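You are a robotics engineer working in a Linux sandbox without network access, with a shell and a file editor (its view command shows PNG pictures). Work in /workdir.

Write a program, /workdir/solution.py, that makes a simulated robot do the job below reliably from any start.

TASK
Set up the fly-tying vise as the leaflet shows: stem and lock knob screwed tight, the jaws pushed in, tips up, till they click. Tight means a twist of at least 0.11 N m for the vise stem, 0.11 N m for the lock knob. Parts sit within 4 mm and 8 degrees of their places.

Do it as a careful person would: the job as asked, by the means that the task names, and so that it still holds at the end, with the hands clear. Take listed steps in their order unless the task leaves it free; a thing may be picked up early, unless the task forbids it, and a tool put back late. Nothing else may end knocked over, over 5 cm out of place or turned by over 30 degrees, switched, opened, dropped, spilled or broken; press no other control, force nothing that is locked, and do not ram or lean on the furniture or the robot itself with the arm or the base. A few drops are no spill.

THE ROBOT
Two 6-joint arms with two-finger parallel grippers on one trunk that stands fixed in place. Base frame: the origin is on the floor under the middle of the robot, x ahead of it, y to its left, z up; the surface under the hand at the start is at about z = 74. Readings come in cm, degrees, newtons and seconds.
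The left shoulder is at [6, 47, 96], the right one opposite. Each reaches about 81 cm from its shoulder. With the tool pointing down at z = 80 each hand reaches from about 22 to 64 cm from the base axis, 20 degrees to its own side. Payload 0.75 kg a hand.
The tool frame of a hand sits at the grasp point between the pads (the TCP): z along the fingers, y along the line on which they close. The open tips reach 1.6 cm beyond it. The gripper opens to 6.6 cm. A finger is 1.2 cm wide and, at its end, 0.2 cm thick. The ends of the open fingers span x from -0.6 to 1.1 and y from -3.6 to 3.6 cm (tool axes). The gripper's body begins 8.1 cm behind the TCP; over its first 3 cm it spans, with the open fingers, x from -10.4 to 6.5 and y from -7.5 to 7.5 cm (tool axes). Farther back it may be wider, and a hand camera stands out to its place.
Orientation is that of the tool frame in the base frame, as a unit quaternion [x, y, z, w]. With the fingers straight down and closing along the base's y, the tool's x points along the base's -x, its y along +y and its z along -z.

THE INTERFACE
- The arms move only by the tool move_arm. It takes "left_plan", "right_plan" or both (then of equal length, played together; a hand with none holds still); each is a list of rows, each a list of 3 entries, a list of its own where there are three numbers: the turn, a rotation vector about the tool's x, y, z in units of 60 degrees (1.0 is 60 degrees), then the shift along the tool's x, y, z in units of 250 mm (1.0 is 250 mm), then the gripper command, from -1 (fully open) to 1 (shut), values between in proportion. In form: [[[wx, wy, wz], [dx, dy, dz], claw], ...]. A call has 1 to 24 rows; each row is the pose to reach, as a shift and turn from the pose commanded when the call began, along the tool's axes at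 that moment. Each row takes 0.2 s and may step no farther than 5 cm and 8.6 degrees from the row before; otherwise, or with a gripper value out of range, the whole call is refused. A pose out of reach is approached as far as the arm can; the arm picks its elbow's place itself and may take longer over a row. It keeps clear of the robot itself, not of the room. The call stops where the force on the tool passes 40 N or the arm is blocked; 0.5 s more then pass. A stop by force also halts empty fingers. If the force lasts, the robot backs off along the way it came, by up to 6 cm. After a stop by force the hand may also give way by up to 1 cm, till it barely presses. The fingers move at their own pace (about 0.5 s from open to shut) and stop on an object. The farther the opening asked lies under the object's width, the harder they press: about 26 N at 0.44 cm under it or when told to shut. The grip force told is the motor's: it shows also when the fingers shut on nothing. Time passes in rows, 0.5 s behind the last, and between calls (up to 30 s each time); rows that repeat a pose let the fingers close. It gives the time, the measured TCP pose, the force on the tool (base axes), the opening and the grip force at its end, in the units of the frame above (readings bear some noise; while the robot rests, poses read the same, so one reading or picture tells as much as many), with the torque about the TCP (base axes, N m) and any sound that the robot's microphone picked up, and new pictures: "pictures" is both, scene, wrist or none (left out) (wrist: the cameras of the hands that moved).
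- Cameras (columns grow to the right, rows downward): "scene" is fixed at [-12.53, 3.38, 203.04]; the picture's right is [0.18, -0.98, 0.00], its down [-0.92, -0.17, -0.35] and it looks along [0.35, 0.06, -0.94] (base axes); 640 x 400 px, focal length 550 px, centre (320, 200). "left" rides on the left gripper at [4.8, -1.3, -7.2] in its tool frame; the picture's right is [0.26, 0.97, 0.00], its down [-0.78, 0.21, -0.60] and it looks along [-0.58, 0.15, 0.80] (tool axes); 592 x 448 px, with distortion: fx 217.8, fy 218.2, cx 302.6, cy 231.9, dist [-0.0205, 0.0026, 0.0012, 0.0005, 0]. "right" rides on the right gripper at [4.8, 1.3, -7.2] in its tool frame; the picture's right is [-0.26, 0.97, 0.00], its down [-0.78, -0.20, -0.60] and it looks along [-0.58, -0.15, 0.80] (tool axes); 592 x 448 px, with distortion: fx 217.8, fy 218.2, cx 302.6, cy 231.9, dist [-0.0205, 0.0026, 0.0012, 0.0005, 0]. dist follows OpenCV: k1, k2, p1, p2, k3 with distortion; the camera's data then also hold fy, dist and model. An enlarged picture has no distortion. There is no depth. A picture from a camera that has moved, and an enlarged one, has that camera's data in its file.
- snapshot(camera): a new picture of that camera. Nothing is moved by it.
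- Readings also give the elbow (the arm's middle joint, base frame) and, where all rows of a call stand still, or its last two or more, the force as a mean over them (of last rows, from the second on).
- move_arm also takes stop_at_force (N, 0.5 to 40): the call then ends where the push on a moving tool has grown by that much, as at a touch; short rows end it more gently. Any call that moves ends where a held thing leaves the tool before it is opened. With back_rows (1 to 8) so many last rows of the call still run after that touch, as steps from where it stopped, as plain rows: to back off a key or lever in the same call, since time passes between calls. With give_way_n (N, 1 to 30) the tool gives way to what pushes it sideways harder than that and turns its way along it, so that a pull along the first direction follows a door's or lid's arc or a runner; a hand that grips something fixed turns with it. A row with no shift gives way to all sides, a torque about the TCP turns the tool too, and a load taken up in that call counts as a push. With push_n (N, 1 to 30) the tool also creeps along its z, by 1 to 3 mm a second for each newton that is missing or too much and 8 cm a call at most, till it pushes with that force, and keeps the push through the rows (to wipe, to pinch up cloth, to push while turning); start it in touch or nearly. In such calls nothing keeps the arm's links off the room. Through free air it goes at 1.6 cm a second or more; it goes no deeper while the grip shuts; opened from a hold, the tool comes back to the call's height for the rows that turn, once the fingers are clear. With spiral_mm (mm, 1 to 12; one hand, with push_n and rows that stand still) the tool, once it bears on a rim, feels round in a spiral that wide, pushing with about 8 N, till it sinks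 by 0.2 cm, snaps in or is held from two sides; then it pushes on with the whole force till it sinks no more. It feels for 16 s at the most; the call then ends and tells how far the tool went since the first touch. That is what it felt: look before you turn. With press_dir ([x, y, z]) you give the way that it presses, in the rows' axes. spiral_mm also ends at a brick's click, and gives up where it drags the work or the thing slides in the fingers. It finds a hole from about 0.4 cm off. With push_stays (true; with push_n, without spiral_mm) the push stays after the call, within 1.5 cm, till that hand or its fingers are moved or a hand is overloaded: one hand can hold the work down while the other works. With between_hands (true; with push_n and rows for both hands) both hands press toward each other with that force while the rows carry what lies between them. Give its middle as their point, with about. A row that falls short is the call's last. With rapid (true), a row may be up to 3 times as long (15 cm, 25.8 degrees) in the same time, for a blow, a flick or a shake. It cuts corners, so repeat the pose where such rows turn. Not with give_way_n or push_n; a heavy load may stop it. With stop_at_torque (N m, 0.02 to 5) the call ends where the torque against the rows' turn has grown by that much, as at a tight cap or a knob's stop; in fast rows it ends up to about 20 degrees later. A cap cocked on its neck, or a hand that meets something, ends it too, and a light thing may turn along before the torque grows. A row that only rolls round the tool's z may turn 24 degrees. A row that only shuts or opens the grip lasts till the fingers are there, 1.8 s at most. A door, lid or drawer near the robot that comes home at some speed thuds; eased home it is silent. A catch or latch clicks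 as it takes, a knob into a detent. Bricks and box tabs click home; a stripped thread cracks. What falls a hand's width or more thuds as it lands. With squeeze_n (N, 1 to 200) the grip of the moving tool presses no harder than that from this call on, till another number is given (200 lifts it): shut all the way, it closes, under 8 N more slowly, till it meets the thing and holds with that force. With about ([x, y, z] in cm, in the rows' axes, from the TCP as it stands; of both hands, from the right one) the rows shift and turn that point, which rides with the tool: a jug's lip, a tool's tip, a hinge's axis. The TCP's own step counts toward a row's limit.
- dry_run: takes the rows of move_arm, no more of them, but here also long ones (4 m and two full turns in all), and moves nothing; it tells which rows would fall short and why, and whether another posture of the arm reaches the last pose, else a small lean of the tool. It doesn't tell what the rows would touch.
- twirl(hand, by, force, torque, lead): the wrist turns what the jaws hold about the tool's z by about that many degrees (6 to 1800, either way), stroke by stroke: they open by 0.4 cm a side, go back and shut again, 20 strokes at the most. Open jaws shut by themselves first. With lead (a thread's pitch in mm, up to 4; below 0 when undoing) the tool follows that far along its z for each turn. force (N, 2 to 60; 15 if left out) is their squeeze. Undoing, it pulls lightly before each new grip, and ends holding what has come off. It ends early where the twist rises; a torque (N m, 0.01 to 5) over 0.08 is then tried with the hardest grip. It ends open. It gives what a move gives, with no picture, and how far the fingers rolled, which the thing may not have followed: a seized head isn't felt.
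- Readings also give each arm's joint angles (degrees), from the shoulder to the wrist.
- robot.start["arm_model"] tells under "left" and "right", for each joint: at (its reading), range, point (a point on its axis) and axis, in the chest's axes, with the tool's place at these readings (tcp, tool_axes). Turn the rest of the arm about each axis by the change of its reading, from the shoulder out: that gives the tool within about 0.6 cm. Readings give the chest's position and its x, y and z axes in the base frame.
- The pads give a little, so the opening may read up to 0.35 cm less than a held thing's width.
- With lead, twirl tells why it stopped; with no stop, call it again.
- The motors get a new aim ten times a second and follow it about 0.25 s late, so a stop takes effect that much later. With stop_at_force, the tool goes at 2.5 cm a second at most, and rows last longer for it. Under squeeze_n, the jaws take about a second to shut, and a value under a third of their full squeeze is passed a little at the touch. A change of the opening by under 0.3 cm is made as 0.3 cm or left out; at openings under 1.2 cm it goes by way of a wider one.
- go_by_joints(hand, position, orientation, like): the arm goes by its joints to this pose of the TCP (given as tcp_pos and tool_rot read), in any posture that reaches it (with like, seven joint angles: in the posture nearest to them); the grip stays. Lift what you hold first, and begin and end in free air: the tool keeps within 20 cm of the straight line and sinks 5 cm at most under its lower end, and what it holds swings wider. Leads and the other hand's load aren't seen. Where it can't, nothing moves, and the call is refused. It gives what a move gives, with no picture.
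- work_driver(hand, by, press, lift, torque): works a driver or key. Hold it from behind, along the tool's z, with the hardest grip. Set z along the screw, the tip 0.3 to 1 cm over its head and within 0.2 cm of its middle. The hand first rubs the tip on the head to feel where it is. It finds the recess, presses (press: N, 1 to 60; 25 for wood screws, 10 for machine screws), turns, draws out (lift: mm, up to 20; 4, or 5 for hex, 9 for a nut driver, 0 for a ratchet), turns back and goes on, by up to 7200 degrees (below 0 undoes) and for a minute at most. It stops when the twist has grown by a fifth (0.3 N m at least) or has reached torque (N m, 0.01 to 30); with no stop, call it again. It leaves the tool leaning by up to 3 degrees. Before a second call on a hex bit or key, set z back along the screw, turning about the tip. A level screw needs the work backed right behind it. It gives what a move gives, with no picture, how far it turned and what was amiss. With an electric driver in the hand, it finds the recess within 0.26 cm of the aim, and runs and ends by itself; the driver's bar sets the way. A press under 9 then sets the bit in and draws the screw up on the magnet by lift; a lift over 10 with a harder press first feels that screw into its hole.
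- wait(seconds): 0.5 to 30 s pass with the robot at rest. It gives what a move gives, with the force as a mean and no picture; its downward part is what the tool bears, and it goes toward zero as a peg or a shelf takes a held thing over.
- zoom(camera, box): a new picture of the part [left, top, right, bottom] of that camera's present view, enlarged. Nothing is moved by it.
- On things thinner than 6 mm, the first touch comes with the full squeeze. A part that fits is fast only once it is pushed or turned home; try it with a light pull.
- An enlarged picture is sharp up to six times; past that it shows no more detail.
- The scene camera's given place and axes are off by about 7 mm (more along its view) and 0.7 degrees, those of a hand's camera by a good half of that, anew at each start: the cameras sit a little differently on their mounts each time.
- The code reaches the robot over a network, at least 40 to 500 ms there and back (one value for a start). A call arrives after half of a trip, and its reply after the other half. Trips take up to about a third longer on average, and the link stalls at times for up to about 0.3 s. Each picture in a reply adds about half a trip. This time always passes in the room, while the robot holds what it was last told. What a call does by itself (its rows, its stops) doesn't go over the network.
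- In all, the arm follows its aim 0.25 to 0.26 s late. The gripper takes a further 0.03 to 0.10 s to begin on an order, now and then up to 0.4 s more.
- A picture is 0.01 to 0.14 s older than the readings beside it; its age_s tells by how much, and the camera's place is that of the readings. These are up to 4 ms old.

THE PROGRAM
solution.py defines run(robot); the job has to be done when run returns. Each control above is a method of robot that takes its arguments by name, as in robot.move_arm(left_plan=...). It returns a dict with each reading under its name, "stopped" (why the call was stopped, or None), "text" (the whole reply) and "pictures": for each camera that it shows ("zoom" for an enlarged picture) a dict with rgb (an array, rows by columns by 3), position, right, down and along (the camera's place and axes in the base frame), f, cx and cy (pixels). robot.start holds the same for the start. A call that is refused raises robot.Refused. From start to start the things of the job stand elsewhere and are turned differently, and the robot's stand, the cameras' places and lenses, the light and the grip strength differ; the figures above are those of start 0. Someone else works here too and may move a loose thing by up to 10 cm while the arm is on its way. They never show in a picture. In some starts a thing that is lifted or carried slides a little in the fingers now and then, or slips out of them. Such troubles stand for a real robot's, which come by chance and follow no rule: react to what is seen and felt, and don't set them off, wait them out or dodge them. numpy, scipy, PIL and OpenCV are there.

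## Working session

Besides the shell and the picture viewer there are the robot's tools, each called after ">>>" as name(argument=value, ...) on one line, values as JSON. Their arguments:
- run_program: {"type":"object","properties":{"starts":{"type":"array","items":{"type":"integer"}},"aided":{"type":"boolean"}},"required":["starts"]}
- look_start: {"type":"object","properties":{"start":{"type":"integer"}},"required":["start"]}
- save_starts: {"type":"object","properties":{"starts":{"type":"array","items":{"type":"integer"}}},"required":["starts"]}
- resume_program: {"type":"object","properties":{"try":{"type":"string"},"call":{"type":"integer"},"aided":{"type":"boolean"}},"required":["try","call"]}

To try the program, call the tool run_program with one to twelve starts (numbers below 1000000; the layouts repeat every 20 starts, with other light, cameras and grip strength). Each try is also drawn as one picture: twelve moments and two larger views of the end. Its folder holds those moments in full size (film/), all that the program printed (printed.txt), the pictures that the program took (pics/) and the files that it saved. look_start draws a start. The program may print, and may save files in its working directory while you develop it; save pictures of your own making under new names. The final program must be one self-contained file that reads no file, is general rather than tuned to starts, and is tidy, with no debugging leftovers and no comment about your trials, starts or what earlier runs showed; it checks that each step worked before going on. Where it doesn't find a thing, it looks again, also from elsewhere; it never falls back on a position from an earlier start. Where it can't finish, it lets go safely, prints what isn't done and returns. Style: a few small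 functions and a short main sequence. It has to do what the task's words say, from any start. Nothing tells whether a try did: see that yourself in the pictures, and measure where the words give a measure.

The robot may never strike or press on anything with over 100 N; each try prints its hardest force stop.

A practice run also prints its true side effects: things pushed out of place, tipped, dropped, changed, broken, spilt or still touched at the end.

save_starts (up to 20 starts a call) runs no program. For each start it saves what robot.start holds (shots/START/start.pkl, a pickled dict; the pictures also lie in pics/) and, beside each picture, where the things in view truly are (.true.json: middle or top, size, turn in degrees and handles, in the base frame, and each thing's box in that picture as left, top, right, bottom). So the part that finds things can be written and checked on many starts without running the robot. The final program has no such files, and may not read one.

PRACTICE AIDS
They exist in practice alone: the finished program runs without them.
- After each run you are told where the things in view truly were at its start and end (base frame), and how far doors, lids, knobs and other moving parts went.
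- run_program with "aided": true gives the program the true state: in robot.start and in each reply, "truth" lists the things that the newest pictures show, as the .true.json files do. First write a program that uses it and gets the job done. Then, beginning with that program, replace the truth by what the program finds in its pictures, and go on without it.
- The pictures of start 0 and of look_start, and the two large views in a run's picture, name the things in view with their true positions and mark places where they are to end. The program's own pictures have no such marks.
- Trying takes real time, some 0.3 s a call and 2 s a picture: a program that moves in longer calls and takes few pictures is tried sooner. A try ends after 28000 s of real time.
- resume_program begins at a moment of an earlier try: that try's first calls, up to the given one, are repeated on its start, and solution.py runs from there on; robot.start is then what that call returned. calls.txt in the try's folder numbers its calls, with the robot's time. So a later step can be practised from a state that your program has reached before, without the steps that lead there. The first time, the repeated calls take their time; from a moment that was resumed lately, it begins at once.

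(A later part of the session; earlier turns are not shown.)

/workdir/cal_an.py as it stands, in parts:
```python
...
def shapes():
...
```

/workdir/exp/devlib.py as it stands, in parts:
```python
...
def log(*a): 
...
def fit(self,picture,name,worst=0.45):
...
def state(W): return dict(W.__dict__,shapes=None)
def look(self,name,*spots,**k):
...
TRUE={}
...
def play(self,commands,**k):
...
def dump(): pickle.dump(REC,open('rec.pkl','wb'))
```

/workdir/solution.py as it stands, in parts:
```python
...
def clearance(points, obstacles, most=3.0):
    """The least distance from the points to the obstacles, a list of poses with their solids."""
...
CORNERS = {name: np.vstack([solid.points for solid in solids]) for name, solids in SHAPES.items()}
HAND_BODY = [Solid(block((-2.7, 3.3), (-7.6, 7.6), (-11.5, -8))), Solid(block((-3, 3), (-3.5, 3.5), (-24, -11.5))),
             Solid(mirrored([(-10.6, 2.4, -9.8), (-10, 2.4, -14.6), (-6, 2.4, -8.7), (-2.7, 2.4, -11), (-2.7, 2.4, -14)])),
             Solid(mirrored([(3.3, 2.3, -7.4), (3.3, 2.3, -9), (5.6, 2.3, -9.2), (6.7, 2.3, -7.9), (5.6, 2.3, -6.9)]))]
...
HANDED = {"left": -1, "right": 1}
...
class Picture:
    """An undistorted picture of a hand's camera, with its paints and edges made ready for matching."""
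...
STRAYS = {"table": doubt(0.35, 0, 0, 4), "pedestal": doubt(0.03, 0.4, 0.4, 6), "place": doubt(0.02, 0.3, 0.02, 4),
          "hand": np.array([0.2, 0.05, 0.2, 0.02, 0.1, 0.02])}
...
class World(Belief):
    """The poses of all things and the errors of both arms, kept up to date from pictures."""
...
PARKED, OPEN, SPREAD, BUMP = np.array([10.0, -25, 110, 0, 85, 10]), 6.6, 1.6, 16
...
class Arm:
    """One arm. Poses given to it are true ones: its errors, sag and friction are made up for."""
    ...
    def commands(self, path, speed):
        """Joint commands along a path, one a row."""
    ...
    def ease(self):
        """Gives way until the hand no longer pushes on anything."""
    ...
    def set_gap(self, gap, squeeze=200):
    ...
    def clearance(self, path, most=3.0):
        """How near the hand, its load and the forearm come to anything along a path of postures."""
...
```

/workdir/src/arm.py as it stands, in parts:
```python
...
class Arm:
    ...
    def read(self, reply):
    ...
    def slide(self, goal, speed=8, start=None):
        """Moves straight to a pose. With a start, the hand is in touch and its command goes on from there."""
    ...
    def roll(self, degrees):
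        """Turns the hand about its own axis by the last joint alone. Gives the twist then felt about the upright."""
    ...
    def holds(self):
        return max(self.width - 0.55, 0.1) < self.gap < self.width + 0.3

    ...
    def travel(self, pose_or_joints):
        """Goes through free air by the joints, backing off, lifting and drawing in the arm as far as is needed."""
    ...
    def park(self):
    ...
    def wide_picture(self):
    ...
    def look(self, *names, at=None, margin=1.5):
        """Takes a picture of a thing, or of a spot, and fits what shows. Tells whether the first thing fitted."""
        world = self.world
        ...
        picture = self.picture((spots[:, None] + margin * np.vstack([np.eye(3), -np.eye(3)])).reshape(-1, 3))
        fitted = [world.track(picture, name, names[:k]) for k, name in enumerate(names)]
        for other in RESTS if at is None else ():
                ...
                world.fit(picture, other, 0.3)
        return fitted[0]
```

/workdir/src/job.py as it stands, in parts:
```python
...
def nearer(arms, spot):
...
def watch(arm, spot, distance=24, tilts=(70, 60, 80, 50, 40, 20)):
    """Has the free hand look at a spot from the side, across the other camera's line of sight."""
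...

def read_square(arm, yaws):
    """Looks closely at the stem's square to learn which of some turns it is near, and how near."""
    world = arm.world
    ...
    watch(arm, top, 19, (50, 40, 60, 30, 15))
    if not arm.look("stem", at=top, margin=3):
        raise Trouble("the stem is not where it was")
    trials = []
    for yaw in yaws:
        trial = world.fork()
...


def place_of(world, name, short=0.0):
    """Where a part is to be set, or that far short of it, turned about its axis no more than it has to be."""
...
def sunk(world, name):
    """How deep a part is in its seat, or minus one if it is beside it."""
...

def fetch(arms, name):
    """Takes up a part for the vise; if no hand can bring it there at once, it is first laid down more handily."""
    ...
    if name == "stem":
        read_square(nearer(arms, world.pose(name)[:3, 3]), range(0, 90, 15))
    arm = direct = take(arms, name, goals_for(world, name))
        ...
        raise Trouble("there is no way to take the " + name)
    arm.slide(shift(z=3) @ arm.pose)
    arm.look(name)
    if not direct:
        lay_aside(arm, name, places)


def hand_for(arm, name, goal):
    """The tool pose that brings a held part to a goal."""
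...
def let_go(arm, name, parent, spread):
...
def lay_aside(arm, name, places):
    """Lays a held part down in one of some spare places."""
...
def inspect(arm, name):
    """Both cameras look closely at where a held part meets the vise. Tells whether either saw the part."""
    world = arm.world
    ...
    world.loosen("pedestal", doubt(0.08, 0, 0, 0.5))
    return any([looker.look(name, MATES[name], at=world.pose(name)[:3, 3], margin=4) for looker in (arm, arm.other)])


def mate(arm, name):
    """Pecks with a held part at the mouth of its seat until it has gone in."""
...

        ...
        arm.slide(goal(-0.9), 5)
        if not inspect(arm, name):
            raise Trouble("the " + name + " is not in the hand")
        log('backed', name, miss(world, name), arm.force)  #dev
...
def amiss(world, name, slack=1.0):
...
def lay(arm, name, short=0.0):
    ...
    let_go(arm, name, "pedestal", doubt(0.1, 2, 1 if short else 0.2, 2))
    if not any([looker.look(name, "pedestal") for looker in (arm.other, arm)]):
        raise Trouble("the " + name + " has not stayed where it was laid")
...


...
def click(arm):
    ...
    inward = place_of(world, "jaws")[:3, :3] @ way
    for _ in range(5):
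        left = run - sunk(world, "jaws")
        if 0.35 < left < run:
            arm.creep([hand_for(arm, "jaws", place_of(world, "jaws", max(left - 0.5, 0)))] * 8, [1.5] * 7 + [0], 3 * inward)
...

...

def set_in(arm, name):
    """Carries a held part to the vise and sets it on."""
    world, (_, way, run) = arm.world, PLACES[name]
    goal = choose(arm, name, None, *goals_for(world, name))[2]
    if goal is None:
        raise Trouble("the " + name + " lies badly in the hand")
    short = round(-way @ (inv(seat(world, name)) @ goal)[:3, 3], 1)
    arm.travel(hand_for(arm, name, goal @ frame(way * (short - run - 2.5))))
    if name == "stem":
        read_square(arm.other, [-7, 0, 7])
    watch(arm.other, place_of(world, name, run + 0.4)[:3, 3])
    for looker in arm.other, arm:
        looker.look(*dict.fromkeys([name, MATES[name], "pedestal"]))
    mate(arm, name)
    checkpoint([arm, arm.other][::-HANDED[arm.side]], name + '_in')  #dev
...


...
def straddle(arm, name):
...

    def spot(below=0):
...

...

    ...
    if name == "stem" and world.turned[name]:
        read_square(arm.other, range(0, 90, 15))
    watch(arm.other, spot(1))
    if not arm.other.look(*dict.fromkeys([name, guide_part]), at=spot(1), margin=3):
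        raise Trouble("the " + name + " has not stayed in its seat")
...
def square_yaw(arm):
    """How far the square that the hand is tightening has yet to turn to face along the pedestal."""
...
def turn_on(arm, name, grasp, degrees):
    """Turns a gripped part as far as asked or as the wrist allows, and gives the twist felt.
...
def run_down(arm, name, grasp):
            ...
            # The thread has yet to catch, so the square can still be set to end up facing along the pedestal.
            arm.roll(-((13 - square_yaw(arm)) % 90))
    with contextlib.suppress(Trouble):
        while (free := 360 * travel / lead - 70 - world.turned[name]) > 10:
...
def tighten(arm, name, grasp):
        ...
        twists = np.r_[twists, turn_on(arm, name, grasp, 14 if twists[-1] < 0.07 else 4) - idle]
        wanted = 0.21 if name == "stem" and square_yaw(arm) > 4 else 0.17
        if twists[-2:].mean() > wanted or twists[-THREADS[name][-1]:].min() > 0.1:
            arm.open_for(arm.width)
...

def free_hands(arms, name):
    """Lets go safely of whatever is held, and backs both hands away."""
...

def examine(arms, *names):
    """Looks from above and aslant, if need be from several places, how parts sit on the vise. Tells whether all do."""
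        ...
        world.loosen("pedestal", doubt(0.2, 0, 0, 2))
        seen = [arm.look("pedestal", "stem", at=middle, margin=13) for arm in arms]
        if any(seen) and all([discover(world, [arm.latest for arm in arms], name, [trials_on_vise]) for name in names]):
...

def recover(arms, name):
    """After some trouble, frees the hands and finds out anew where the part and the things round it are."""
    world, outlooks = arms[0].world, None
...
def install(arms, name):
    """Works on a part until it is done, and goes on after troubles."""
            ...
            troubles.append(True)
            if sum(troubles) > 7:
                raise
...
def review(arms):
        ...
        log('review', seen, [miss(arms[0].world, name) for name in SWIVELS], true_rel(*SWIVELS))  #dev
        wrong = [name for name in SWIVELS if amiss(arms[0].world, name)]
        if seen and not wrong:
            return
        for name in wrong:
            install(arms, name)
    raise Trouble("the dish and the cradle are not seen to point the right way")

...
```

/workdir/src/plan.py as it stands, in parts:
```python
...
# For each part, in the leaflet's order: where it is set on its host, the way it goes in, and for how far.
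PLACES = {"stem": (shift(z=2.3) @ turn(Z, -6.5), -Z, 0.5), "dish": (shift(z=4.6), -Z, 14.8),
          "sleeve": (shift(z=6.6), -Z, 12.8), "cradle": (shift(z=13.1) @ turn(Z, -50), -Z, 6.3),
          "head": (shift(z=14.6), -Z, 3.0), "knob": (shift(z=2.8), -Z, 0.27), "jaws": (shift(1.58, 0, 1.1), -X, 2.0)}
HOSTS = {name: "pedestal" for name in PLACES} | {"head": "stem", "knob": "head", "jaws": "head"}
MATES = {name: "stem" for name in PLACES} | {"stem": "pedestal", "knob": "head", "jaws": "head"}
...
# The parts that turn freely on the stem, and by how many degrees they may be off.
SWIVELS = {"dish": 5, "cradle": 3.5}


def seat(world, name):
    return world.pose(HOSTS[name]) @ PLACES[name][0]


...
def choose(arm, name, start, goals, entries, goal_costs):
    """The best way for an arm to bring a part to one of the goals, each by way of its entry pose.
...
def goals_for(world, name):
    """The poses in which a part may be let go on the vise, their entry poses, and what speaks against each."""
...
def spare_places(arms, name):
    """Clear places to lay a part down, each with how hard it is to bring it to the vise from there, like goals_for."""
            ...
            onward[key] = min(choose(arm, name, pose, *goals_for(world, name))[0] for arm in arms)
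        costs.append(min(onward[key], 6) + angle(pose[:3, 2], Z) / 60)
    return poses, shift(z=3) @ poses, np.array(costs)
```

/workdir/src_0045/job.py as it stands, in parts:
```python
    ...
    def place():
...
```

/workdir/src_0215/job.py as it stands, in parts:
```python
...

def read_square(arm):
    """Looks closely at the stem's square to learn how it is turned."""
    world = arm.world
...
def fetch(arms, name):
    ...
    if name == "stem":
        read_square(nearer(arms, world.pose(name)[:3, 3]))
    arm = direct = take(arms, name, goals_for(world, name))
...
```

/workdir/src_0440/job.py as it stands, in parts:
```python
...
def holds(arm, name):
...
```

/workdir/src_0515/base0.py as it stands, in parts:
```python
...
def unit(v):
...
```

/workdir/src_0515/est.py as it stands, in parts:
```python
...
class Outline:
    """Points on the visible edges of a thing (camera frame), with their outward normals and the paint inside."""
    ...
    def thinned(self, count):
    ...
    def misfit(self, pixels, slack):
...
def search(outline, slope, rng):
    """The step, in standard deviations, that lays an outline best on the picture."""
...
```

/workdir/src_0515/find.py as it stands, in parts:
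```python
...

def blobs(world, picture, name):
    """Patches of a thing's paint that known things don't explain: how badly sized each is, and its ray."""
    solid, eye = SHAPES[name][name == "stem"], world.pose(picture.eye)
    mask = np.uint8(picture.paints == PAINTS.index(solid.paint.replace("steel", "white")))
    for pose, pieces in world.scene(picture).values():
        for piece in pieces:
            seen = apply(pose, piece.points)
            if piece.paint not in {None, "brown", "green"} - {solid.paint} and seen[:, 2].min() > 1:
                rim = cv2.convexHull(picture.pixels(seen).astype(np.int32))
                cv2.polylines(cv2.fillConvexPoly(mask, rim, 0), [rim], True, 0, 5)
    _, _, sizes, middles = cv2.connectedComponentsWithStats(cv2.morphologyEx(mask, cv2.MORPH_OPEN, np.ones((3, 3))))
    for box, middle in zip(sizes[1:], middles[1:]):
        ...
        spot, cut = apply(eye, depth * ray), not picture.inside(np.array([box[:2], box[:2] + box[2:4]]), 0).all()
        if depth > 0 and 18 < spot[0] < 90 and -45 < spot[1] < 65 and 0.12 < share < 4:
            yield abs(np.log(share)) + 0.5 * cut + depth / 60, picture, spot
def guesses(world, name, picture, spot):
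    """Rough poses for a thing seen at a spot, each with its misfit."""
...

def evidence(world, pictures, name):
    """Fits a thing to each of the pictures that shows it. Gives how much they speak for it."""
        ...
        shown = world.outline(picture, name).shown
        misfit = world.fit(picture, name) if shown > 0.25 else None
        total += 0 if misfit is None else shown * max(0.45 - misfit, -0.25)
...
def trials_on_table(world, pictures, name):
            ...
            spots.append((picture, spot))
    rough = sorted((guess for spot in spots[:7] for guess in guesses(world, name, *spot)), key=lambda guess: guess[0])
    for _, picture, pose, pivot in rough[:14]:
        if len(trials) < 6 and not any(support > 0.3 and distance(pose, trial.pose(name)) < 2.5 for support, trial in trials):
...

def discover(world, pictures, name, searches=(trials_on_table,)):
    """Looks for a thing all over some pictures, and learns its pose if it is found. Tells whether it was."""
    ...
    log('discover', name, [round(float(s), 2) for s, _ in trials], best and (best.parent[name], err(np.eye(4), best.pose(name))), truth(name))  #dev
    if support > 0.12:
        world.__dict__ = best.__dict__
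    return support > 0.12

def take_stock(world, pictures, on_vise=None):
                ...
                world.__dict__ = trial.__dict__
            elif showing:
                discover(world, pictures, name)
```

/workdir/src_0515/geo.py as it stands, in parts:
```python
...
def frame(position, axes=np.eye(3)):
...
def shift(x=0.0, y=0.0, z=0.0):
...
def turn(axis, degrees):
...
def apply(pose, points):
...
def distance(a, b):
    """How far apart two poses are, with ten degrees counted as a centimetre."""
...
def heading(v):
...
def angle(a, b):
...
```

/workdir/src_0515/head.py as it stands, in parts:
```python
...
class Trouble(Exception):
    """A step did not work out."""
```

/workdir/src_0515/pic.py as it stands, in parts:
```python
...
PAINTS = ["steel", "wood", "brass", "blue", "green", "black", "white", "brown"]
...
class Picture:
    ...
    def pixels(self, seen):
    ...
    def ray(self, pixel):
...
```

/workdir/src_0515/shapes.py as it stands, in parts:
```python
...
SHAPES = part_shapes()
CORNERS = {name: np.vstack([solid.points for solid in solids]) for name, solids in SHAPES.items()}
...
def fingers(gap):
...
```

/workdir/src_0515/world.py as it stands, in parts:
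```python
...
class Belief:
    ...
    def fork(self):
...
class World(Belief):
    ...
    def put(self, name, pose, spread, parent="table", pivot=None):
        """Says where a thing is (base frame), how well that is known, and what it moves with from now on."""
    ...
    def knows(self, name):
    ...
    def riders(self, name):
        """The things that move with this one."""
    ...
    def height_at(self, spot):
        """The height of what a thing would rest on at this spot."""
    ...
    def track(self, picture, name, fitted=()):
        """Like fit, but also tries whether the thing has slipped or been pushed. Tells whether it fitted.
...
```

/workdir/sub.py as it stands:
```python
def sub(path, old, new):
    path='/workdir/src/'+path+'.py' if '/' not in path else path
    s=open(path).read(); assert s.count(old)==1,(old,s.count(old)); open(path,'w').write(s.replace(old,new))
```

View /workdir/s1.jpg

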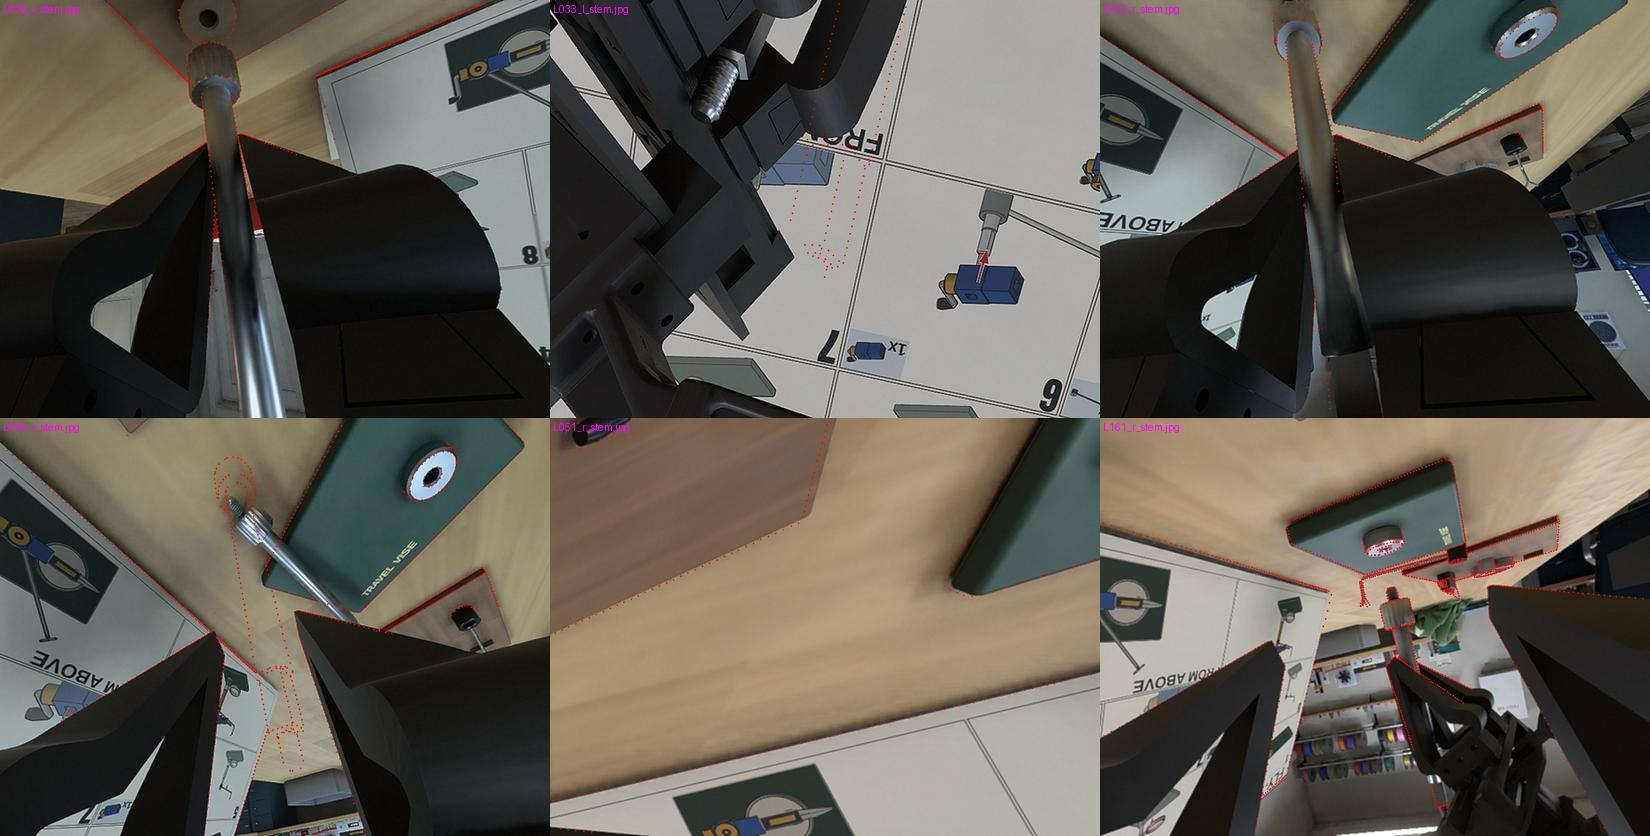

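```bash
cd /workdir; cp -r src src_0615; cat > e1.py <<'E'
from sub import sub
# look gives a set
sub('arm','''"""Takes a picture of a thing, or of a spot, and fits what shows. Tells whether the first thing fitted."""''','''"""Takes a picture of some things, or of a spot, and fits what shows. Gives those of the things that fitted."""''')
sub('arm','''fitted = [world.track(picture, name, names[:k]) for k, name in enumerate(names)]''','''fitted = {name for k, name in enumerate(names) if world.track(picture, name, names[:k])}''')
sub('arm','return fitted[0]','return fitted')
sub('arm','return max(self.width - 0.55, 0.1) < self.gap < self.width + 0.3','return -0.55 < self.gap - self.width < 0.3')
sub('job','''Tells whether either saw the part."""''','''Gives which of the two were seen."""''')
sub('job','''    return any([looker.look(name, MATES[name], at=world.pose(name)[:3, 3], margin=4) for looker in (arm, arm.other)])''',
'''    return set.union(*[looker.look(name, MATES[name], at=world.pose(name)[:3, 3], margin=4) for looker in (arm, arm.other)])''')
sub('job','''        if not inspect(arm, name):
            raise Trouble("the " + name + " is not in the hand")''','''        if name not in inspect(arm, name):
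            find_in_hand(arm, name)
            continue''')
sub('job','''if not any([looker.look(name, "pedestal") for looker in (arm.other, arm)]):''','''if name not in arm.other.look(name, "pedestal") | arm.look(name, "pedestal"):''')
sub('job','''if not arm.other.look(*dict.fromkeys([name, guide_part]), at=spot(1), margin=3):''','''if name not in arm.other.look(*dict.fromkeys([name, guide_part]), at=spot(1), margin=3):''')
sub('job','''seen = [arm.look("pedestal", "stem", at=middle, margin=13) for arm in arms]''','''seen = ["pedestal" in arm.look("pedestal", "stem", at=middle, margin=13) for arm in arms]''')
# read_square
sub('job','''def read_square(arm, yaws):
    """Looks closely at the stem's square to learn which of some turns it is near, and how near."""''','''def read_square(arm):
    """Looks closely at the stem's square to learn how it is turned."""''')
sub('job','''    if not arm.look("stem", at=top, margin=3):
        raise Trouble("the stem is not where it was")
    trials = []
    for yaw in yaws:''','''    arm.look("stem", at=top, margin=3)
    trials = [(0.45, world)]
    for yaw in range(-45, 45, 15):''')
sub('job','read_square(nearer(arms, world.pose(name)[:3, 3]), range(0, 90, 15))','read_square(nearer(arms, world.pose(name)[:3, 3]))')
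sub('job','read_square(arm.other, range(0, 90, 15))','read_square(arm.other)')
# carry
sub('job','''def set_in(arm, name):
    """Carries a held part to the vise and sets it on."""
    world, (_, way, run) = arm.world, PLACES[name]
    goal = choose(arm, name, None, *goals_for(world, name))[2]
    if goal is None:
        raise Trouble("the " + name + " lies badly in the hand")
    short = round(-way @ (inv(seat(world, name)) @ goal)[:3, 3], 1)
    arm.travel(hand_for(arm, name, goal @ frame(way * (short - run - 2.5))))
    if name == "stem":
        read_square(arm.other, [-7, 0, 7])
    watch(arm.other, place_of(world, name, run + 0.4)[:3, 3])
    for looker in arm.other, arm:
        looker.look(*dict.fromkeys([name, MATES[name], "pedestal"]))
    mate(arm, name)''','''def carry(arm, name):
    """Brings a held part before its seat, and anew if it has slid. Gives how far short of its place the hand gets."""
    world, (_, way, run) = arm.world, PLACES[name]
    for _ in range(4):
        held, goal = world.value[name], choose(arm, name, None, *goals_for(world, name))[2]
        if goal is None:
            break
        short = round(-way @ (inv(seat(world, name)) @ goal)[:3, 3], 1)
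        arm.other.park()
        arm.travel(hand_for(arm, name, goal @ frame(way * (short - run - 2.5))))
        find_in_hand(arm, name)
        if name == "stem":
            read_square(arm.other)
        if distance(held, world.value[name]) < 1.5:
            return short
    raise Trouble("the " + name + " lies badly in the hand")


def set_in(arm, name):
    """Carries a held part to the vise and sets it on."""
    world, short, names = arm.world, carry(arm, name), dict.fromkeys([name, MATES[name], "pedestal"])
    watch(arm.other, place_of(world, name, PLACES[name][2] + 0.4)[:3, 3])
    if MATES[name] not in arm.other.look(*names) | arm.look(*names):
        raise Trouble("the " + MATES[name] + " is not where it was")
    mate(arm, name)''')
sub('job','''def fetch(arms, name):''','''def find_in_hand(arm, name):
    """Looks how a part lies in the hand; if it is not clearly seen where it was, it is sought where it may have slid."""
    world = arm.world
    before = world.fork()
    seen = arm.look(name)
    if seen and distance(before.value[name], world.value[name]) < 0.5 and (world.fork().fit(arm.latest, name) or 1) < 0.3:
        return
    if not discover(world, [arm.latest, arm.wide_picture()], name, [trials_in_hand]) and not seen:
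        raise Trouble("the " + name + " is not seen in the hand")


def fetch(arms, name):''')
sub('job','''    arm.slide(shift(z=3) @ arm.pose)
    arm.look(name)
    if not direct:''','''    arm.slide(shift(z=3) @ arm.pose)
    find_in_hand(arm, name)
    if not direct:''')
sub('job','''@ arm.pose)
                lay_aside(arm, name, spare_places(arms, name))''','''@ arm.pose)
                with contextlib.suppress(Trouble):
                    find_in_hand(arm, name)
                lay_aside(arm, name, spare_places(arms, name))''')
# stem thread
sub('job','''            arm.roll(-((13 - square_yaw(arm)) % 90))
''','''            arm.roll(-((15 - square_yaw(arm)) % 90))
        turn_on(arm, name, grasp, 45)
''')
sub('job','''square_yaw(arm) > 4 else 0.17
        if twists[-2:].mean() > wanted or''','''square_yaw(arm) > 5 else 0.17
        if twists[-2:].mean() > wanted or twists[-1] > wanted + 0.05 or''')
sub('plan','turn(Z, -6.5)','turn(Z, -5)')
sub('plan','SWIVELS = {"dish": 5, "cradle": 3.5}','SWIVELS = {"dish": 5.5, "cradle": 3.5}')
sub('plan','''def seat(world, name):
    return world.pose(HOSTS[name]) @ PLACES[name][0]''','''def seat(world, name):
    """A part's place. Tightening the knob drags the swivels along a little, so till then they are set that much ahead."""
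    return world.pose(HOSTS[name]) @ PLACES[name][0] @ turn(Z, 2 * (name in SWIVELS and "knob" not in world.fastened))''')
sub('plan','''angle(pose[:3, 2], Z) / 60)''','''(9 * pose[2, 2] if name == "stem" else angle(pose[:3, 2], Z) / 60))''')
# review
sub('job','''    for _ in range(5):
        try:
            seen = examine(arms, *SWIVELS)''','''    world, given_up = arms[0].world, []
    for _ in range(5):
        try:
            seen = examine(arms, *SWIVELS)''')
sub('job','''        wrong = [name for name in SWIVELS if amiss(arms[0].world, name)]
        if seen and not wrong:
            return
        for name in wrong:
            install(arms, name)
''','''        wrong = [name for name in SWIVELS if world.knows(name) and amiss(world, name)]
        if seen and not wrong:
            return
        if seen and set(wrong) <= set(given_up):
            break
        for name in sorted(set(wrong) - set(given_up)):
            try:
                install(arms, name)
            except Trouble:
                given_up.append(name)
                free_hands(arms, name)
''')
# finding
sub('find','''def blobs(world, picture, name):
    """Patches of a thing's paint that known things don't explain: how badly sized each is, and its ray."""
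    solid, eye = SHAPES[name][name == "stem"], world.pose(picture.eye)
    mask = np.uint8(picture.paints == PAINTS.index(solid.paint.replace("steel", "white")))
    for pose, pieces in world.scene(picture).values():
        for piece in pieces:
            seen = apply(pose, piece.points)
            if piece.paint not in {None, "brown", "green"} - {solid.paint} and seen[:, 2].min() > 1:
                rim = cv2.convexHull(picture.pixels(seen).astype(np.int32))
                cv2.polylines(cv2.fillConvexPoly(mask, rim, 0), [rim], True, 0, 5)
''','''def unexplained(world, picture, mask, paint=None):
    """Blanks the known things in a mask; of those that a thing of this paint may lie on, only the rims."""
    mask = np.uint8(mask)
    for pose, pieces in world.scene(picture).values():
        for piece in pieces:
            seen = apply(pose, piece.points)
            if piece.paint and seen[:, 2].min() > 1:
                rim = cv2.convexHull(picture.pixels(seen).astype(np.int32))
                if piece.paint not in {"brown", "green"} - {paint}:
                    cv2.polylines(cv2.fillConvexPoly(mask, rim, 0), [rim], True, 0, 5)
                elif not paint:
                    cv2.polylines(mask, [rim], True, 0, 5)
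    return mask


def blobs(world, picture, name):
    """Patches of a thing's paint that known things don't explain: how badly sized each is, and where it lies."""
    solid, eye = SHAPES[name][name == "stem"], world.pose(picture.eye)
    paint = solid.paint.replace("steel", "white")
    mask = unexplained(world, picture, picture.paints == PAINTS.index(paint), paint)
''')
sub('find','''def evidence(world, pictures, name):''','''def lying_stems(world, picture):
    """Like guesses, for a stem that lies along one of the straight edges in a picture."""
    eye, blockers = world.pose(picture.eye), world.scene(picture).values()
    shifts = np.array(list(itertools.product([0], np.linspace(-0.7, 0.7, 7), np.arange(-7, 7.1, 0.25))))
    lines = cv2.HoughLinesP(unexplained(world, picture, picture.distances.min(0) == 0), 1, 0.01, 22, None, 22, 3)
    for line in () if lines is None else sorted(lines.reshape(-1, 2, 2), key=lambda line: -norm(line[1] - line[0]))[:30]:
        rays = [eye[:3, :3] @ picture.ray(pixel) for pixel in line]
        height = world.pose("table")[2, 3]
        for _ in range(2):
            ends = np.array([eye[:3, 3] + ray * (height + 0.75 - eye[2, 3]) / ray[2] for ray in rays])
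            height = world.height_at(ends.mean(0))
        for way in (1, -1) if on_table(ends.mean(0)) and max(ray[2] for ray in rays) < 0 else ():
            pose = frame(ends.mean(0)) @ turn(Z, heading(way * (ends[1] - ends[0]))) @ turn(Y, 92) @ shift(z=-9)
            outline = Outline(picture, inv(eye) @ pose, SHAPES["stem"], blockers, 90).thinned(90)
            if outline.shown > 0.4:
                moved = picture.pixels(outline.points + (shifts @ (inv(eye) @ pose)[:3, :3].T)[:, None])
                misfits = outline.misfit(moved, 0.1 * outline.scales)
                yield misfits.min(), picture, pose @ frame(shifts[misfits.argmin()]), ends.mean(0)


def evidence(world, pictures, name):''')
sub('find','''if depth > 0 and 18 < spot[0] < 90 and -45 < spot[1] < 65 and 0.12''','''if depth > 0 and on_table(spot) and 0.12''')
sub('find','''def unexplained(''','''def on_table(spot):
    return 18 < spot[0] < 90 and -45 < spot[1] < 65


def unexplained(''')
sub('find','''def discover(world, pictures, name, searches=(trials_on_table,)):''','''def trials_in_hand(world, pictures, name):
    """Like trials_on_table, for a part that may have slid down or swung between the fingers."""
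    side, picture, rough, trials = pictures[0].side, pictures[-1], [], []
    scene, down = world.scene(picture), unit(-world.pose(side)[2, :3] * (X + Z))
    size = norm(np.ptp(CORNERS[name], axis=0))
    for cm, degrees in itertools.product(np.arange(-1, min(0.4 * size, 5), 0.35), range(-60, 61, 5)):
        held = frame(cm * down) @ turn(Y, degrees) @ world.value[name]
        outline = Outline(picture, scene[side][0] @ held, SHAPES[name], scene.values(), 70)
        if outline.shown > 0.1:
            rough.append((outline.misfit(outline.pixels, 0.25 * outline.scales) + distance(held, world.value[name]) / 200, held))
    for held in [world.value[name]] + [held for _, held in sorted(rough, key=lambda guess: guess[0])[:4]]:
        trial = world.fork()
        trial.put(name, world.pose(side) @ held, np.r_[0.25, 0.07, 0.25, np.radians([1.2, 4, 1.2])], side, world.pose(side)[:3, 3])
        trials.append((0.5 - (trial.fit(picture, name) or 1) - 0.03 * bool(trials), trial))
    return trials


def discover(world, pictures, name, searches=(trials_on_table,), least=0.12):''')
sub('find','''    if support > 0.12:
        world.__dict__ = best.__dict__
    return support > 0.12''','''    if support > least:
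        world.__dict__ = best.__dict__
    return support > least''')
sub('find','''            elif showing:
                discover(world, pictures, name)''','''            elif showing:
                discover(world, pictures, name, least=0.3 if world.riders(name) else 0.12)''')
E
python3 e1.py; cat t_find.py | head -30; python3 -c "import cv2; print(cv2.__version__)"; cat exp/none.py; cat build.py
```

```text
exec(open('/workdir/dev1.py').read())
PAL=np.array([(0,0,0),(230,200,120),(255,60,0),(0,0,255),(0,150,0),(0,0,0),(255,255,255),(140,70,20)],np.uint8)
for run in sys.argv[2:]:
    s=int(run.split('start')[1]); T=truth0(s); M,data=pickle.load(open(run+'/survey.pkl','rb')); W=World(); wood={}; t0=time.time(); pics=[]; res={}
    for k,(h,q,gap,d) in enumerate(data):
        first=h not in wood
        if first: W.add_hand(h,M[h]); W.joints.clear(); wood[h]=wood_colour(d['rgb'])
        W.hand_read(h,q,gap); pic=Picture(h,d,wood[h])
        if first: res[h]=W.fit(pic,h)
        W.keep(pic,'view %d'%k); pics.append(pic)
    W.joints.clear(); 
    for h in HANDED: W.joints[h]=PARKED
    for n in RESTS: res[n]=discover(W,pics,n)
    if sys.argv[1]=='v':
        for k,pic in enumerate(pics):
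            Image.fromarray(draw(W,pic)).save(f'v/f_{s}_{k:02d}.png'); Image.fromarray(PAL[pic.paints]).save(f'v/p_{s}_{k:02d}.png')
    common=middle('pedestal',W.pose('pedestal'))-middle('pedestal',init_pose('pedestal',T['pedestal'])) if 'pedestal' in W.parent else 0
    print(s,'%.2f %.2f'%(res['left'],res['right']),common,' | '.join('%s %.1f %s'%(n,res[n],'MISSING' if n not in W.parent else '?' if n not in T else '%.1f/%.0f'%(norm(middle(n,W.pose(n))-middle(n,init_pose(n,T[n]))-common),angle(W.pose(n)[:3,2],Z) if n in ROUND else wrap(heading(W.pose(n)[:,0])-heading(init_pose(n,T[n])[:,0]),180 if n=='jaws board' else 360))) for n in RESTS),'| %.0fs'%(time.time()-t0),flush=True)
4.12.0
import sys
# build.py [final | dev MAIN SECONDS]
PARTS='head geo shapes kin pic est world find arm plan job'.split()
import os
src=''.join(open(f'/workdir/src/{p}.py').read().rstrip('\n')+'\n\n\n' for p in PARTS if os.path.exists(f'/workdir/src/{p}.py')).rstrip('\n')+'\n'
if __name__=='__main__':
    if sys.argv[1]=='final': src=''.join(l for l in src.splitlines(True) if not l.rstrip().endswith('#dev'))
    else:
        src+='\n\n'+open('/workdir/exp/devlib.py').read()+'\n\n'+open(sys.argv[2]).read()+f'''
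_run=run
def run(robot):
    import faulthandler,traceback
    faulthandler.dump_traceback_later({int(sys.argv[3])}, exit=True)
    try: _run(Logged(robot))
    except Exception: traceback.print_exc(file=sys.stdout)
    dump(); print("wall",round(time.time()-T0),"cpu",round(time.process_time()))
'''
    open('/workdir/solution.py','w').write(src)
```

```bash
cd /workdir; cat > t_s.py <<'E'
import re,sys,collections
S=collections.defaultdict(list)
for d in sys.argv[1:]:
    try: L=open(d+'/log.txt').read().split('\n')
    except: continue
    for i,l in enumerate(L):
        m=re.search(r'\] grip (\w+) (-?[\d.]+)',l)
        if m and i+2<len(L) and 'CHECKPOINT' in L[i+2] and 'look' in L[i+1]:
            f=re.search(r'look \w+ \w+ (?:%s((?: -?[\d.]+)+))?'%m[1],L[i+1]); mv=re.search(r'moved \[(.*)\]',L[i+1])
            v=[float(x) for x in mv[1].split()]
            S[m[1]].append('%s/%.1f'%((f[1] or ' None').split()[-1],(sum(x*x for x in v[:3])+sum(x*x for x in v[3:])/100)**.5))
for k,v in S.items(): print(k,' '.join(v))
E
python3 t_s.py runs/03[3-9]* runs/04*; grep -h "\] grip " runs/0[34]*/log.txt | awk '{print $4,$5}' | sort | uniq -c | awk '{printf "%s:%s×%s ",$2,$3,$1}'
```

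```text
stem 0.27/0.1 0.22/0.2 0.31/0.1 0.24/0.2 0.26/0.2 0.18/0.2 0.16/0.6 0.24/0.1 0.23/0.1 0.27/0.2 0.21/0.4 0.25/0.2 0.22/0.6 0.23/0.4 0.17/0.2 0.24/0.2 0.28/0.1 0.21/0.2 0.21/0.2 0.22/0.2 0.15/0.2 0.15/0.2 0.18/0.1 0.22/0.2 0.23/0.2 0.25/0.3 0.25/0.3
dish 0.09/0.1 0.07/0.1 0.23/0.2 0.04/0.1 0.39/0.2 0.08/0.2 0.27/1.0 0.30/0.1 0.07/0.8 0.61/0.1 -0.00/0.1 0.01/0.1 0.20/0.1 -0.00/0.1 0.12/0.3 0.09/0.1 0.19/0.2 0.10/0.3 -0.01/0.1 0.01/0.1 0.24/0.2 0.04/0.1 0.39/1.0 0.28/0.2 0.17/0.1
sleeve -0.10/0.1 0.07/0.6 -0.00/0.2 0.05/0.2 0.05/0.2 0.15/0.2 -0.02/0.1 0.12/0.1 -0.02/0.1 0.03/0.2 -0.08/0.3 0.08/0.1 -0.10/0.2 0.01/0.7 -0.05/0.1 0.10/0.1 0.01/0.2 0.05/0.1 -0.13/0.1 -0.01/0.1 -0.12/0.1 -0.08/0.2 0.08/0.1 0.12/0.1 0.07/0.2
cradle 0.07/0.3 0.13/0.2 0.19/0.2 0.27/0.2 0.17/0.2 0.18/0.2 0.41/0.2 0.20/0.2 0.17/0.2 0.29/0.2 0.26/0.2 0.15/0.2 0.25/0.2 0.11/0.3 0.28/0.1 0.04/0.2 0.11/0.2 0.22/0.1 0.17/0.2 0.54/0.2 0.29/0.2 0.06/0.2
head 0.21/0.1 0.09/0.3 0.21/0.1 0.23/0.1 0.23/0.1 0.15/0.1 0.21/0.2 0.19/0.0 0.17/0.2 0.17/0.1 0.15/0.1 0.12/0.2 0.19/0.2 0.15/0.1 0.14/0.1 0.19/0.1 0.18/0.2 0.16/0.1 0.25/0.2 0.15/0.1 0.23/0.1 0.22/0.1 0.24/0.2
knob 0.30/0.2 0.14/0.1 0.25/0.5 0.27/0.4 0.23/0.3 0.16/0.3 0.17/0.5 0.50/0.0 0.36/0.2 0.09/0.2 0.25/0.2 0.24/0.1 0.06/0.1 0.20/0.1 0.06/0.0 0.03/0.2 0.19/0.2 0.36/0.2 0.06/0.1 0.17/0.2 0.14/0.1 0.17/0.2
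jaws 0.18/0.1 0.23/0.1 0.21/0.2 0.15/0.2 0.21/0.1 0.21/0.1 0.26/0.1 0.18/0.2 0.24/0.1 0.93/0.0 0.19/0.3 0.19/0.1 0.32/0.2 0.14/0.1 0.22/0.1 0.22/0.1 0.23/0.0 0.29/0.2
cradle:0.04×2 cradle:0.06×3 cradle:0.07×3 cradle:0.1×1 cradle:0.11×1 cradle:0.13×1 cradle:0.26×1 cradle:1.98×1 cradle:2.01×1 cradle:2.04×2 cradle:2.05×5 cradle:2.06×4 cradle:2.07×3 cradle:2.08×1 cradle:2.09×2 cradle:2.1×7 cradle:2.11×4 dish:1.12×1 dish:1.92×1 dish:1.97×1 dish:2.03×2 dish:2.04×3 dish:2.05×8 dish:2.06×9 dish:2.07×2 dish:2.08×8 dish:2.09×3 dish:2.1×4 dish:2.11×2 head:2.33×4 head:2.34×11 head:2.35×7 head:2.36×3 jaws:1.51×1 jaws:1.52×8 jaws:1.53×5 jaws:1.54×6 jaws:1.55×1 jaws:1.97×1 knob:2.22×1 knob:2.23×3 knob:2.24×4 knob:2.25×1 knob:2.26×1 knob:2.27×7 knob:2.28×2 knob:2.29×3 knob:2.3×2 pedestal:2.69×1 pedestal:2.71×1 pedestal:2.79×1 sleeve:1.61×1 sleeve:1.64×1 sleeve:1.65×1 sleeve:1.66×7 sleeve:1.67×1 sleeve:1.68×8 sleeve:1.69×4 sleeve:1.7×4 sleeve:1.71×4 sleeve:1.72×2 stem:1.02×4 stem:1.04×1 stem:1.06×1 stem:1.08×1 stem:1.09×8 stem:1.1×2 stem:1.12×12 stem:1.13×2 
```

```bash
cd /workdir; cat > e2.py <<'E'
from sub import sub
s=open('src/job.py').read()
a=s.index('def find_in_hand'); b=s.index('def fetch(')
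sub('job',s[a:b],'''def find_in_hand(arm, name):
    """Looks how a part lies in the hand. Unless it is clearly where it was, both cameras seek where it has slid to."""
    world, held = arm.world, arm.world.value[name]
    if not arm.holds():
        raise Trouble("the " + name + " has slipped out")
    if not arm.look(name) or distance(held, world.value[name]) > 0.7 or (world.fork().fit(arm.latest, name) or 1) > 0.33:
        middle = apply(world.pose(name), CORNERS[name].mean(0))
        watch(arm.other, middle, 28)
        arm.other.look(at=middle, margin=5 + SIZES[name] / 2)
        discover(world, [arm.wide_picture(), arm.other.latest], name, [trials_in_hand], 0.05)


''')
sub('job','''    arm.slide(shift(z=3) @ arm.pose)
    find_in_hand(arm, name)
    if not direct:''','''    arm.slide(shift(z=3) @ arm.pose)
    arm.look(name)
    if not direct:''')
sub('job','''            find_in_hand(arm, name)
            continue''','''            raise Trouble("the " + name + " is not seen in the hand")''')
sub('job','''    if MATES[name] not in arm.other.look(*names) | arm.look(*names):
        raise Trouble("the " + MATES[name] + " is not where it was")''','''    if not {name, MATES[name]} <= arm.other.look(*names) | arm.look(*names):
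        raise Trouble(f"the {name} and the {MATES[name]} are not both seen")''')
s=open('src/job.py').read()
a=s.index('def free_hands'); b=s.index('def examine(')
sub('job',s[a:b],'''def free_hands(arms, name, keep=False):
    """Backs both hands away. A held part is let go of safely, unless it is off the vise and may be kept."""
    world = arms[0].world
    for arm in arms:
        arm.ease()
    for arm in sorted(arms, key=lambda arm: world.parent.get(name) == arm.side):
        if world.parent.get(name) != arm.side or not arm.holds():
            if arm.clearance(arm.joints[None]) < 2.5:
                arm.set_gap(max(arm.gap + 0.8, arm.width + SPREAD))
                arm.slide(arm.pose @ shift(z=-5))
        elif sunk(world, name) > 0.3:
            let_go(arm, name, "pedestal", STRAYS["pedestal"])
        else:
            arm.slide(frame(world.pose("pedestal")[:3, :3] @ PLACES[name][1] * -2) @ arm.pose)
            find_in_hand(arm, name)
            if keep:
                return True
            lay_aside(arm, name, spare_places(arms, name))
    return False


''')
sub('job','''def recover(arms, name):''','''def recover(arms, name, keep):''')
sub('job','''    free_hands(arms, name)
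    if world.knows(name) and world.knows(HOSTS''','''    if free_hands(arms, name, keep):
        return
    if world.knows(name) and world.knows(HOSTS''')
sub('job','''                recover(arms, name)
''','''                recover(arms, name, keep=sum(troubles) % 2)
''')
sub('job','if sum(troubles) > 7:','if sum(troubles) > 8:')
s=open('src/find.py').read()
a=s.index('def trials_in_hand'); b=s.index('def discover(')
sub('find',s[a:b],'''def trials_in_hand(world, pictures, name):
    """Like trials_on_table, for a part that may have slid down or swung in the hand that took the first picture."""
    picture, side, was, rough, trials = pictures[0], pictures[0].side, world.value[name], [], []
    scene, hand = world.scene(picture), world.pose(side)
    for cm, degrees in itertools.product(np.arange(-1, min(0.4 * SIZES[name], 5), 0.35), range(-60, 61, 5)):
        held = frame(-cm * unit(hand[2, :3] * (X + Z))) @ turn(Y, degrees) @ was
        outline = Outline(picture, scene[side][0] @ held, SHAPES[name], scene.values(), 70)
        if outline.shown > 0.1:
            rough.append((outline.misfit(outline.pixels, 0.25 * outline.scales) + distance(held, was) / 200, held))
    for held in [was] + [held for _, held in sorted(rough, key=lambda guess: guess[0])[:4]]:
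        trial = world.fork()
        trial.put(name, hand @ held, np.r_[0.25, 0.07, 0.25, np.radians([1.2, 4, 1.2])], side, hand[:3, 3])
        trials.append((evidence(trial, pictures, name, 0.1) - 0.04 * bool(trials), trial))
    return trials


''')
sub('find','def evidence(world, pictures, name):','def evidence(world, pictures, name, least=0.25):')
sub('find','if shown > 0.25 else None','if shown > least else None')
sub('shapes','HAND_BODY = [','SIZES = {name: norm(np.ptp(corners, axis=0)) for name, corners in CORNERS.items()}\nHAND_BODY = [')
sub('find','''    rough = sorted((guess for spot in spots[:7] for guess in guesses(world, name, *spot)), key=lambda guess: guess[0])
''','''    rough = [guess for spot in spots[:7] for guess in guesses(world, name, *spot)]
    rough += [guess for picture in pictures if name == "stem" for guess in lying_stems(world, picture)]
    rough.sort(key=lambda guess: guess[0])
''')
E
python3 e2.py
cat >> exp/devlib.py <<'E'
_take_stock=take_stock
def take_stock(world,pictures,on_vise=None):
    pickle.dump((state(world),on_vise,WOOD,[(p.side,p.eye,{k:(v[0],len(v[1]),v[1][0].points) for k,v in p.hands.items()},dict(rgb=p.rgb,f=p.f,cx=p.centre[0]+.5,cy=p.centre[1]+.5)) for p in pictures],GAPS,dict(TRUE)),open('S%03d.pkl'%CALLS[0],'wb'))
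    _take_stock(world,pictures,on_vise)
WOOD={}; GAPS={}; _pic2=Arm.picture
def picture2(self,points):
    r=_pic2(self,points); WOOD[self.side]=self.wood; GAPS[self.side]=self.gap; return r
Arm.picture=picture2
E
cat > exp/drop.py <<'E'
# practice harness: lets chosen parts fall once during their carry
DROP=set(); RNG=[None]; _follow=Arm.follow; _run0=run
def follow(self,path,speed=21,touching=False):
    load=[n for n in self.world.riders(self.side) if n in DROP]
    if load and sys._getframe(1).f_code.co_name=='travel' and sys._getframe(2).f_code.co_name=='carry':
        DROP.discard(load[0]); c=self.commands(path,speed); c=c[:1+int(RNG[0].uniform(0.05,1)*len(c))]
        for part in np.array_split(c,len(c)//24+1): self.play(part)
        log('DROP',load[0],self.world.pose(load[0])[:3,3])
        self.set_gap(self.gap+0.7); self.play(self.aim[None]); self.set_gap(0)
        raise Trouble('dropped')
    return _follow(self,path,speed,touching)
Arm.follow=follow
def run(robot):
    RNG[0]=np.random.default_rng(int(abs(robot.start['left_tcp_pos'][0]*1e4+robot.start['right_tcp_pos'][1]*1e2)))
    DROP.update(n for n,p in CHANCE.items() if RNG[0].uniform()<p); log('WILL DROP',DROP)
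    _run0(robot)
CHANCE=dict(stem=1)
_install=install
def install(arms,name):
    if name=='dish': raise Trouble('enough')
    return _install(arms,name)
E
cat >> pm.py <<'E'
def stock(path):
    w,on,wood,pics,gaps,true=pickle.load(open(path,'rb'))
    W=World(); W.__dict__.update(w,shapes=dict(SHAPES))
    for s in HANDED: W.shapes[s]=fingers(round(gaps.get(s,6.6),2))+HAND_BODY[:3]
    out=[]
    for side,eye,hands,d in pics:
        p=Picture(side,d,wood[side]); p.eye=eye; p.hands={k:(v[0],fingers(round(float(2*(v[2][0,1]-0.03)),2))+HAND_BODY[:3]) for k,v in hands.items()}; out.append(p)
    return W,out,on,true
E
python3 build.py dev exp/drop.py 1500; python3 -c "
import ast;ast.parse(open('solution.py').read())"; cat dev1.py | head -20
```

```text
import build,json,glob,pickle,time,sys,os
exec(build.src)
from PIL import Image
np.set_printoptions(precision=2, suppress=True, linewidth=190)
NAMES={'vise pedestal':'pedestal','vise stem board':'stem board','vise jaws board':'jaws board','leaflet':'leaflet','clippings dish':'dish','spacer sleeve':'sleeve','bobbin cradle':'cradle','rotary head':'head','vise stem':'stem','lock knob':'knob','vise jaws':'jaws'}
def truth0(s):
    T={}
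    for c in ('scene','left','right'):
        for t in json.load(open(f'/workdir/shots/{s%20}/pics/000_{c}.true.json'))['things']: T[NAMES.get(t['name'])]=t
    return T
def init_pose(n,t):
    c=shift(*t['centre']); y=turn(Z,t['yaw'])
    if n=='pedestal': return c@y@turn(Z,180)@shift(-4,0,-1.4)
    if n=='dish': return c@y@turn(Z,180)@shift(-3.75,0,-1)
    if n=='sleeve': return c@y@turn(Y,t['tilt'])@shift(z=-3.25)
    if n=='cradle': return c@y@turn(Y,-t['tilt'])@turn(Z,180)@shift(-6,0,-2.4)
    if n=='head': return c@y@turn(Z,16)@shift(0.35,1.35,-1.1)
    if n=='stem': return c@y@shift(z=-8.8)
    if n=='knob': return c@y@turn(X,t['tilt'])@shift(z=-0.75)
    if n=='jaws': return c@y@turn(Z,9)@shift(-4.6,0,-0.6)
```

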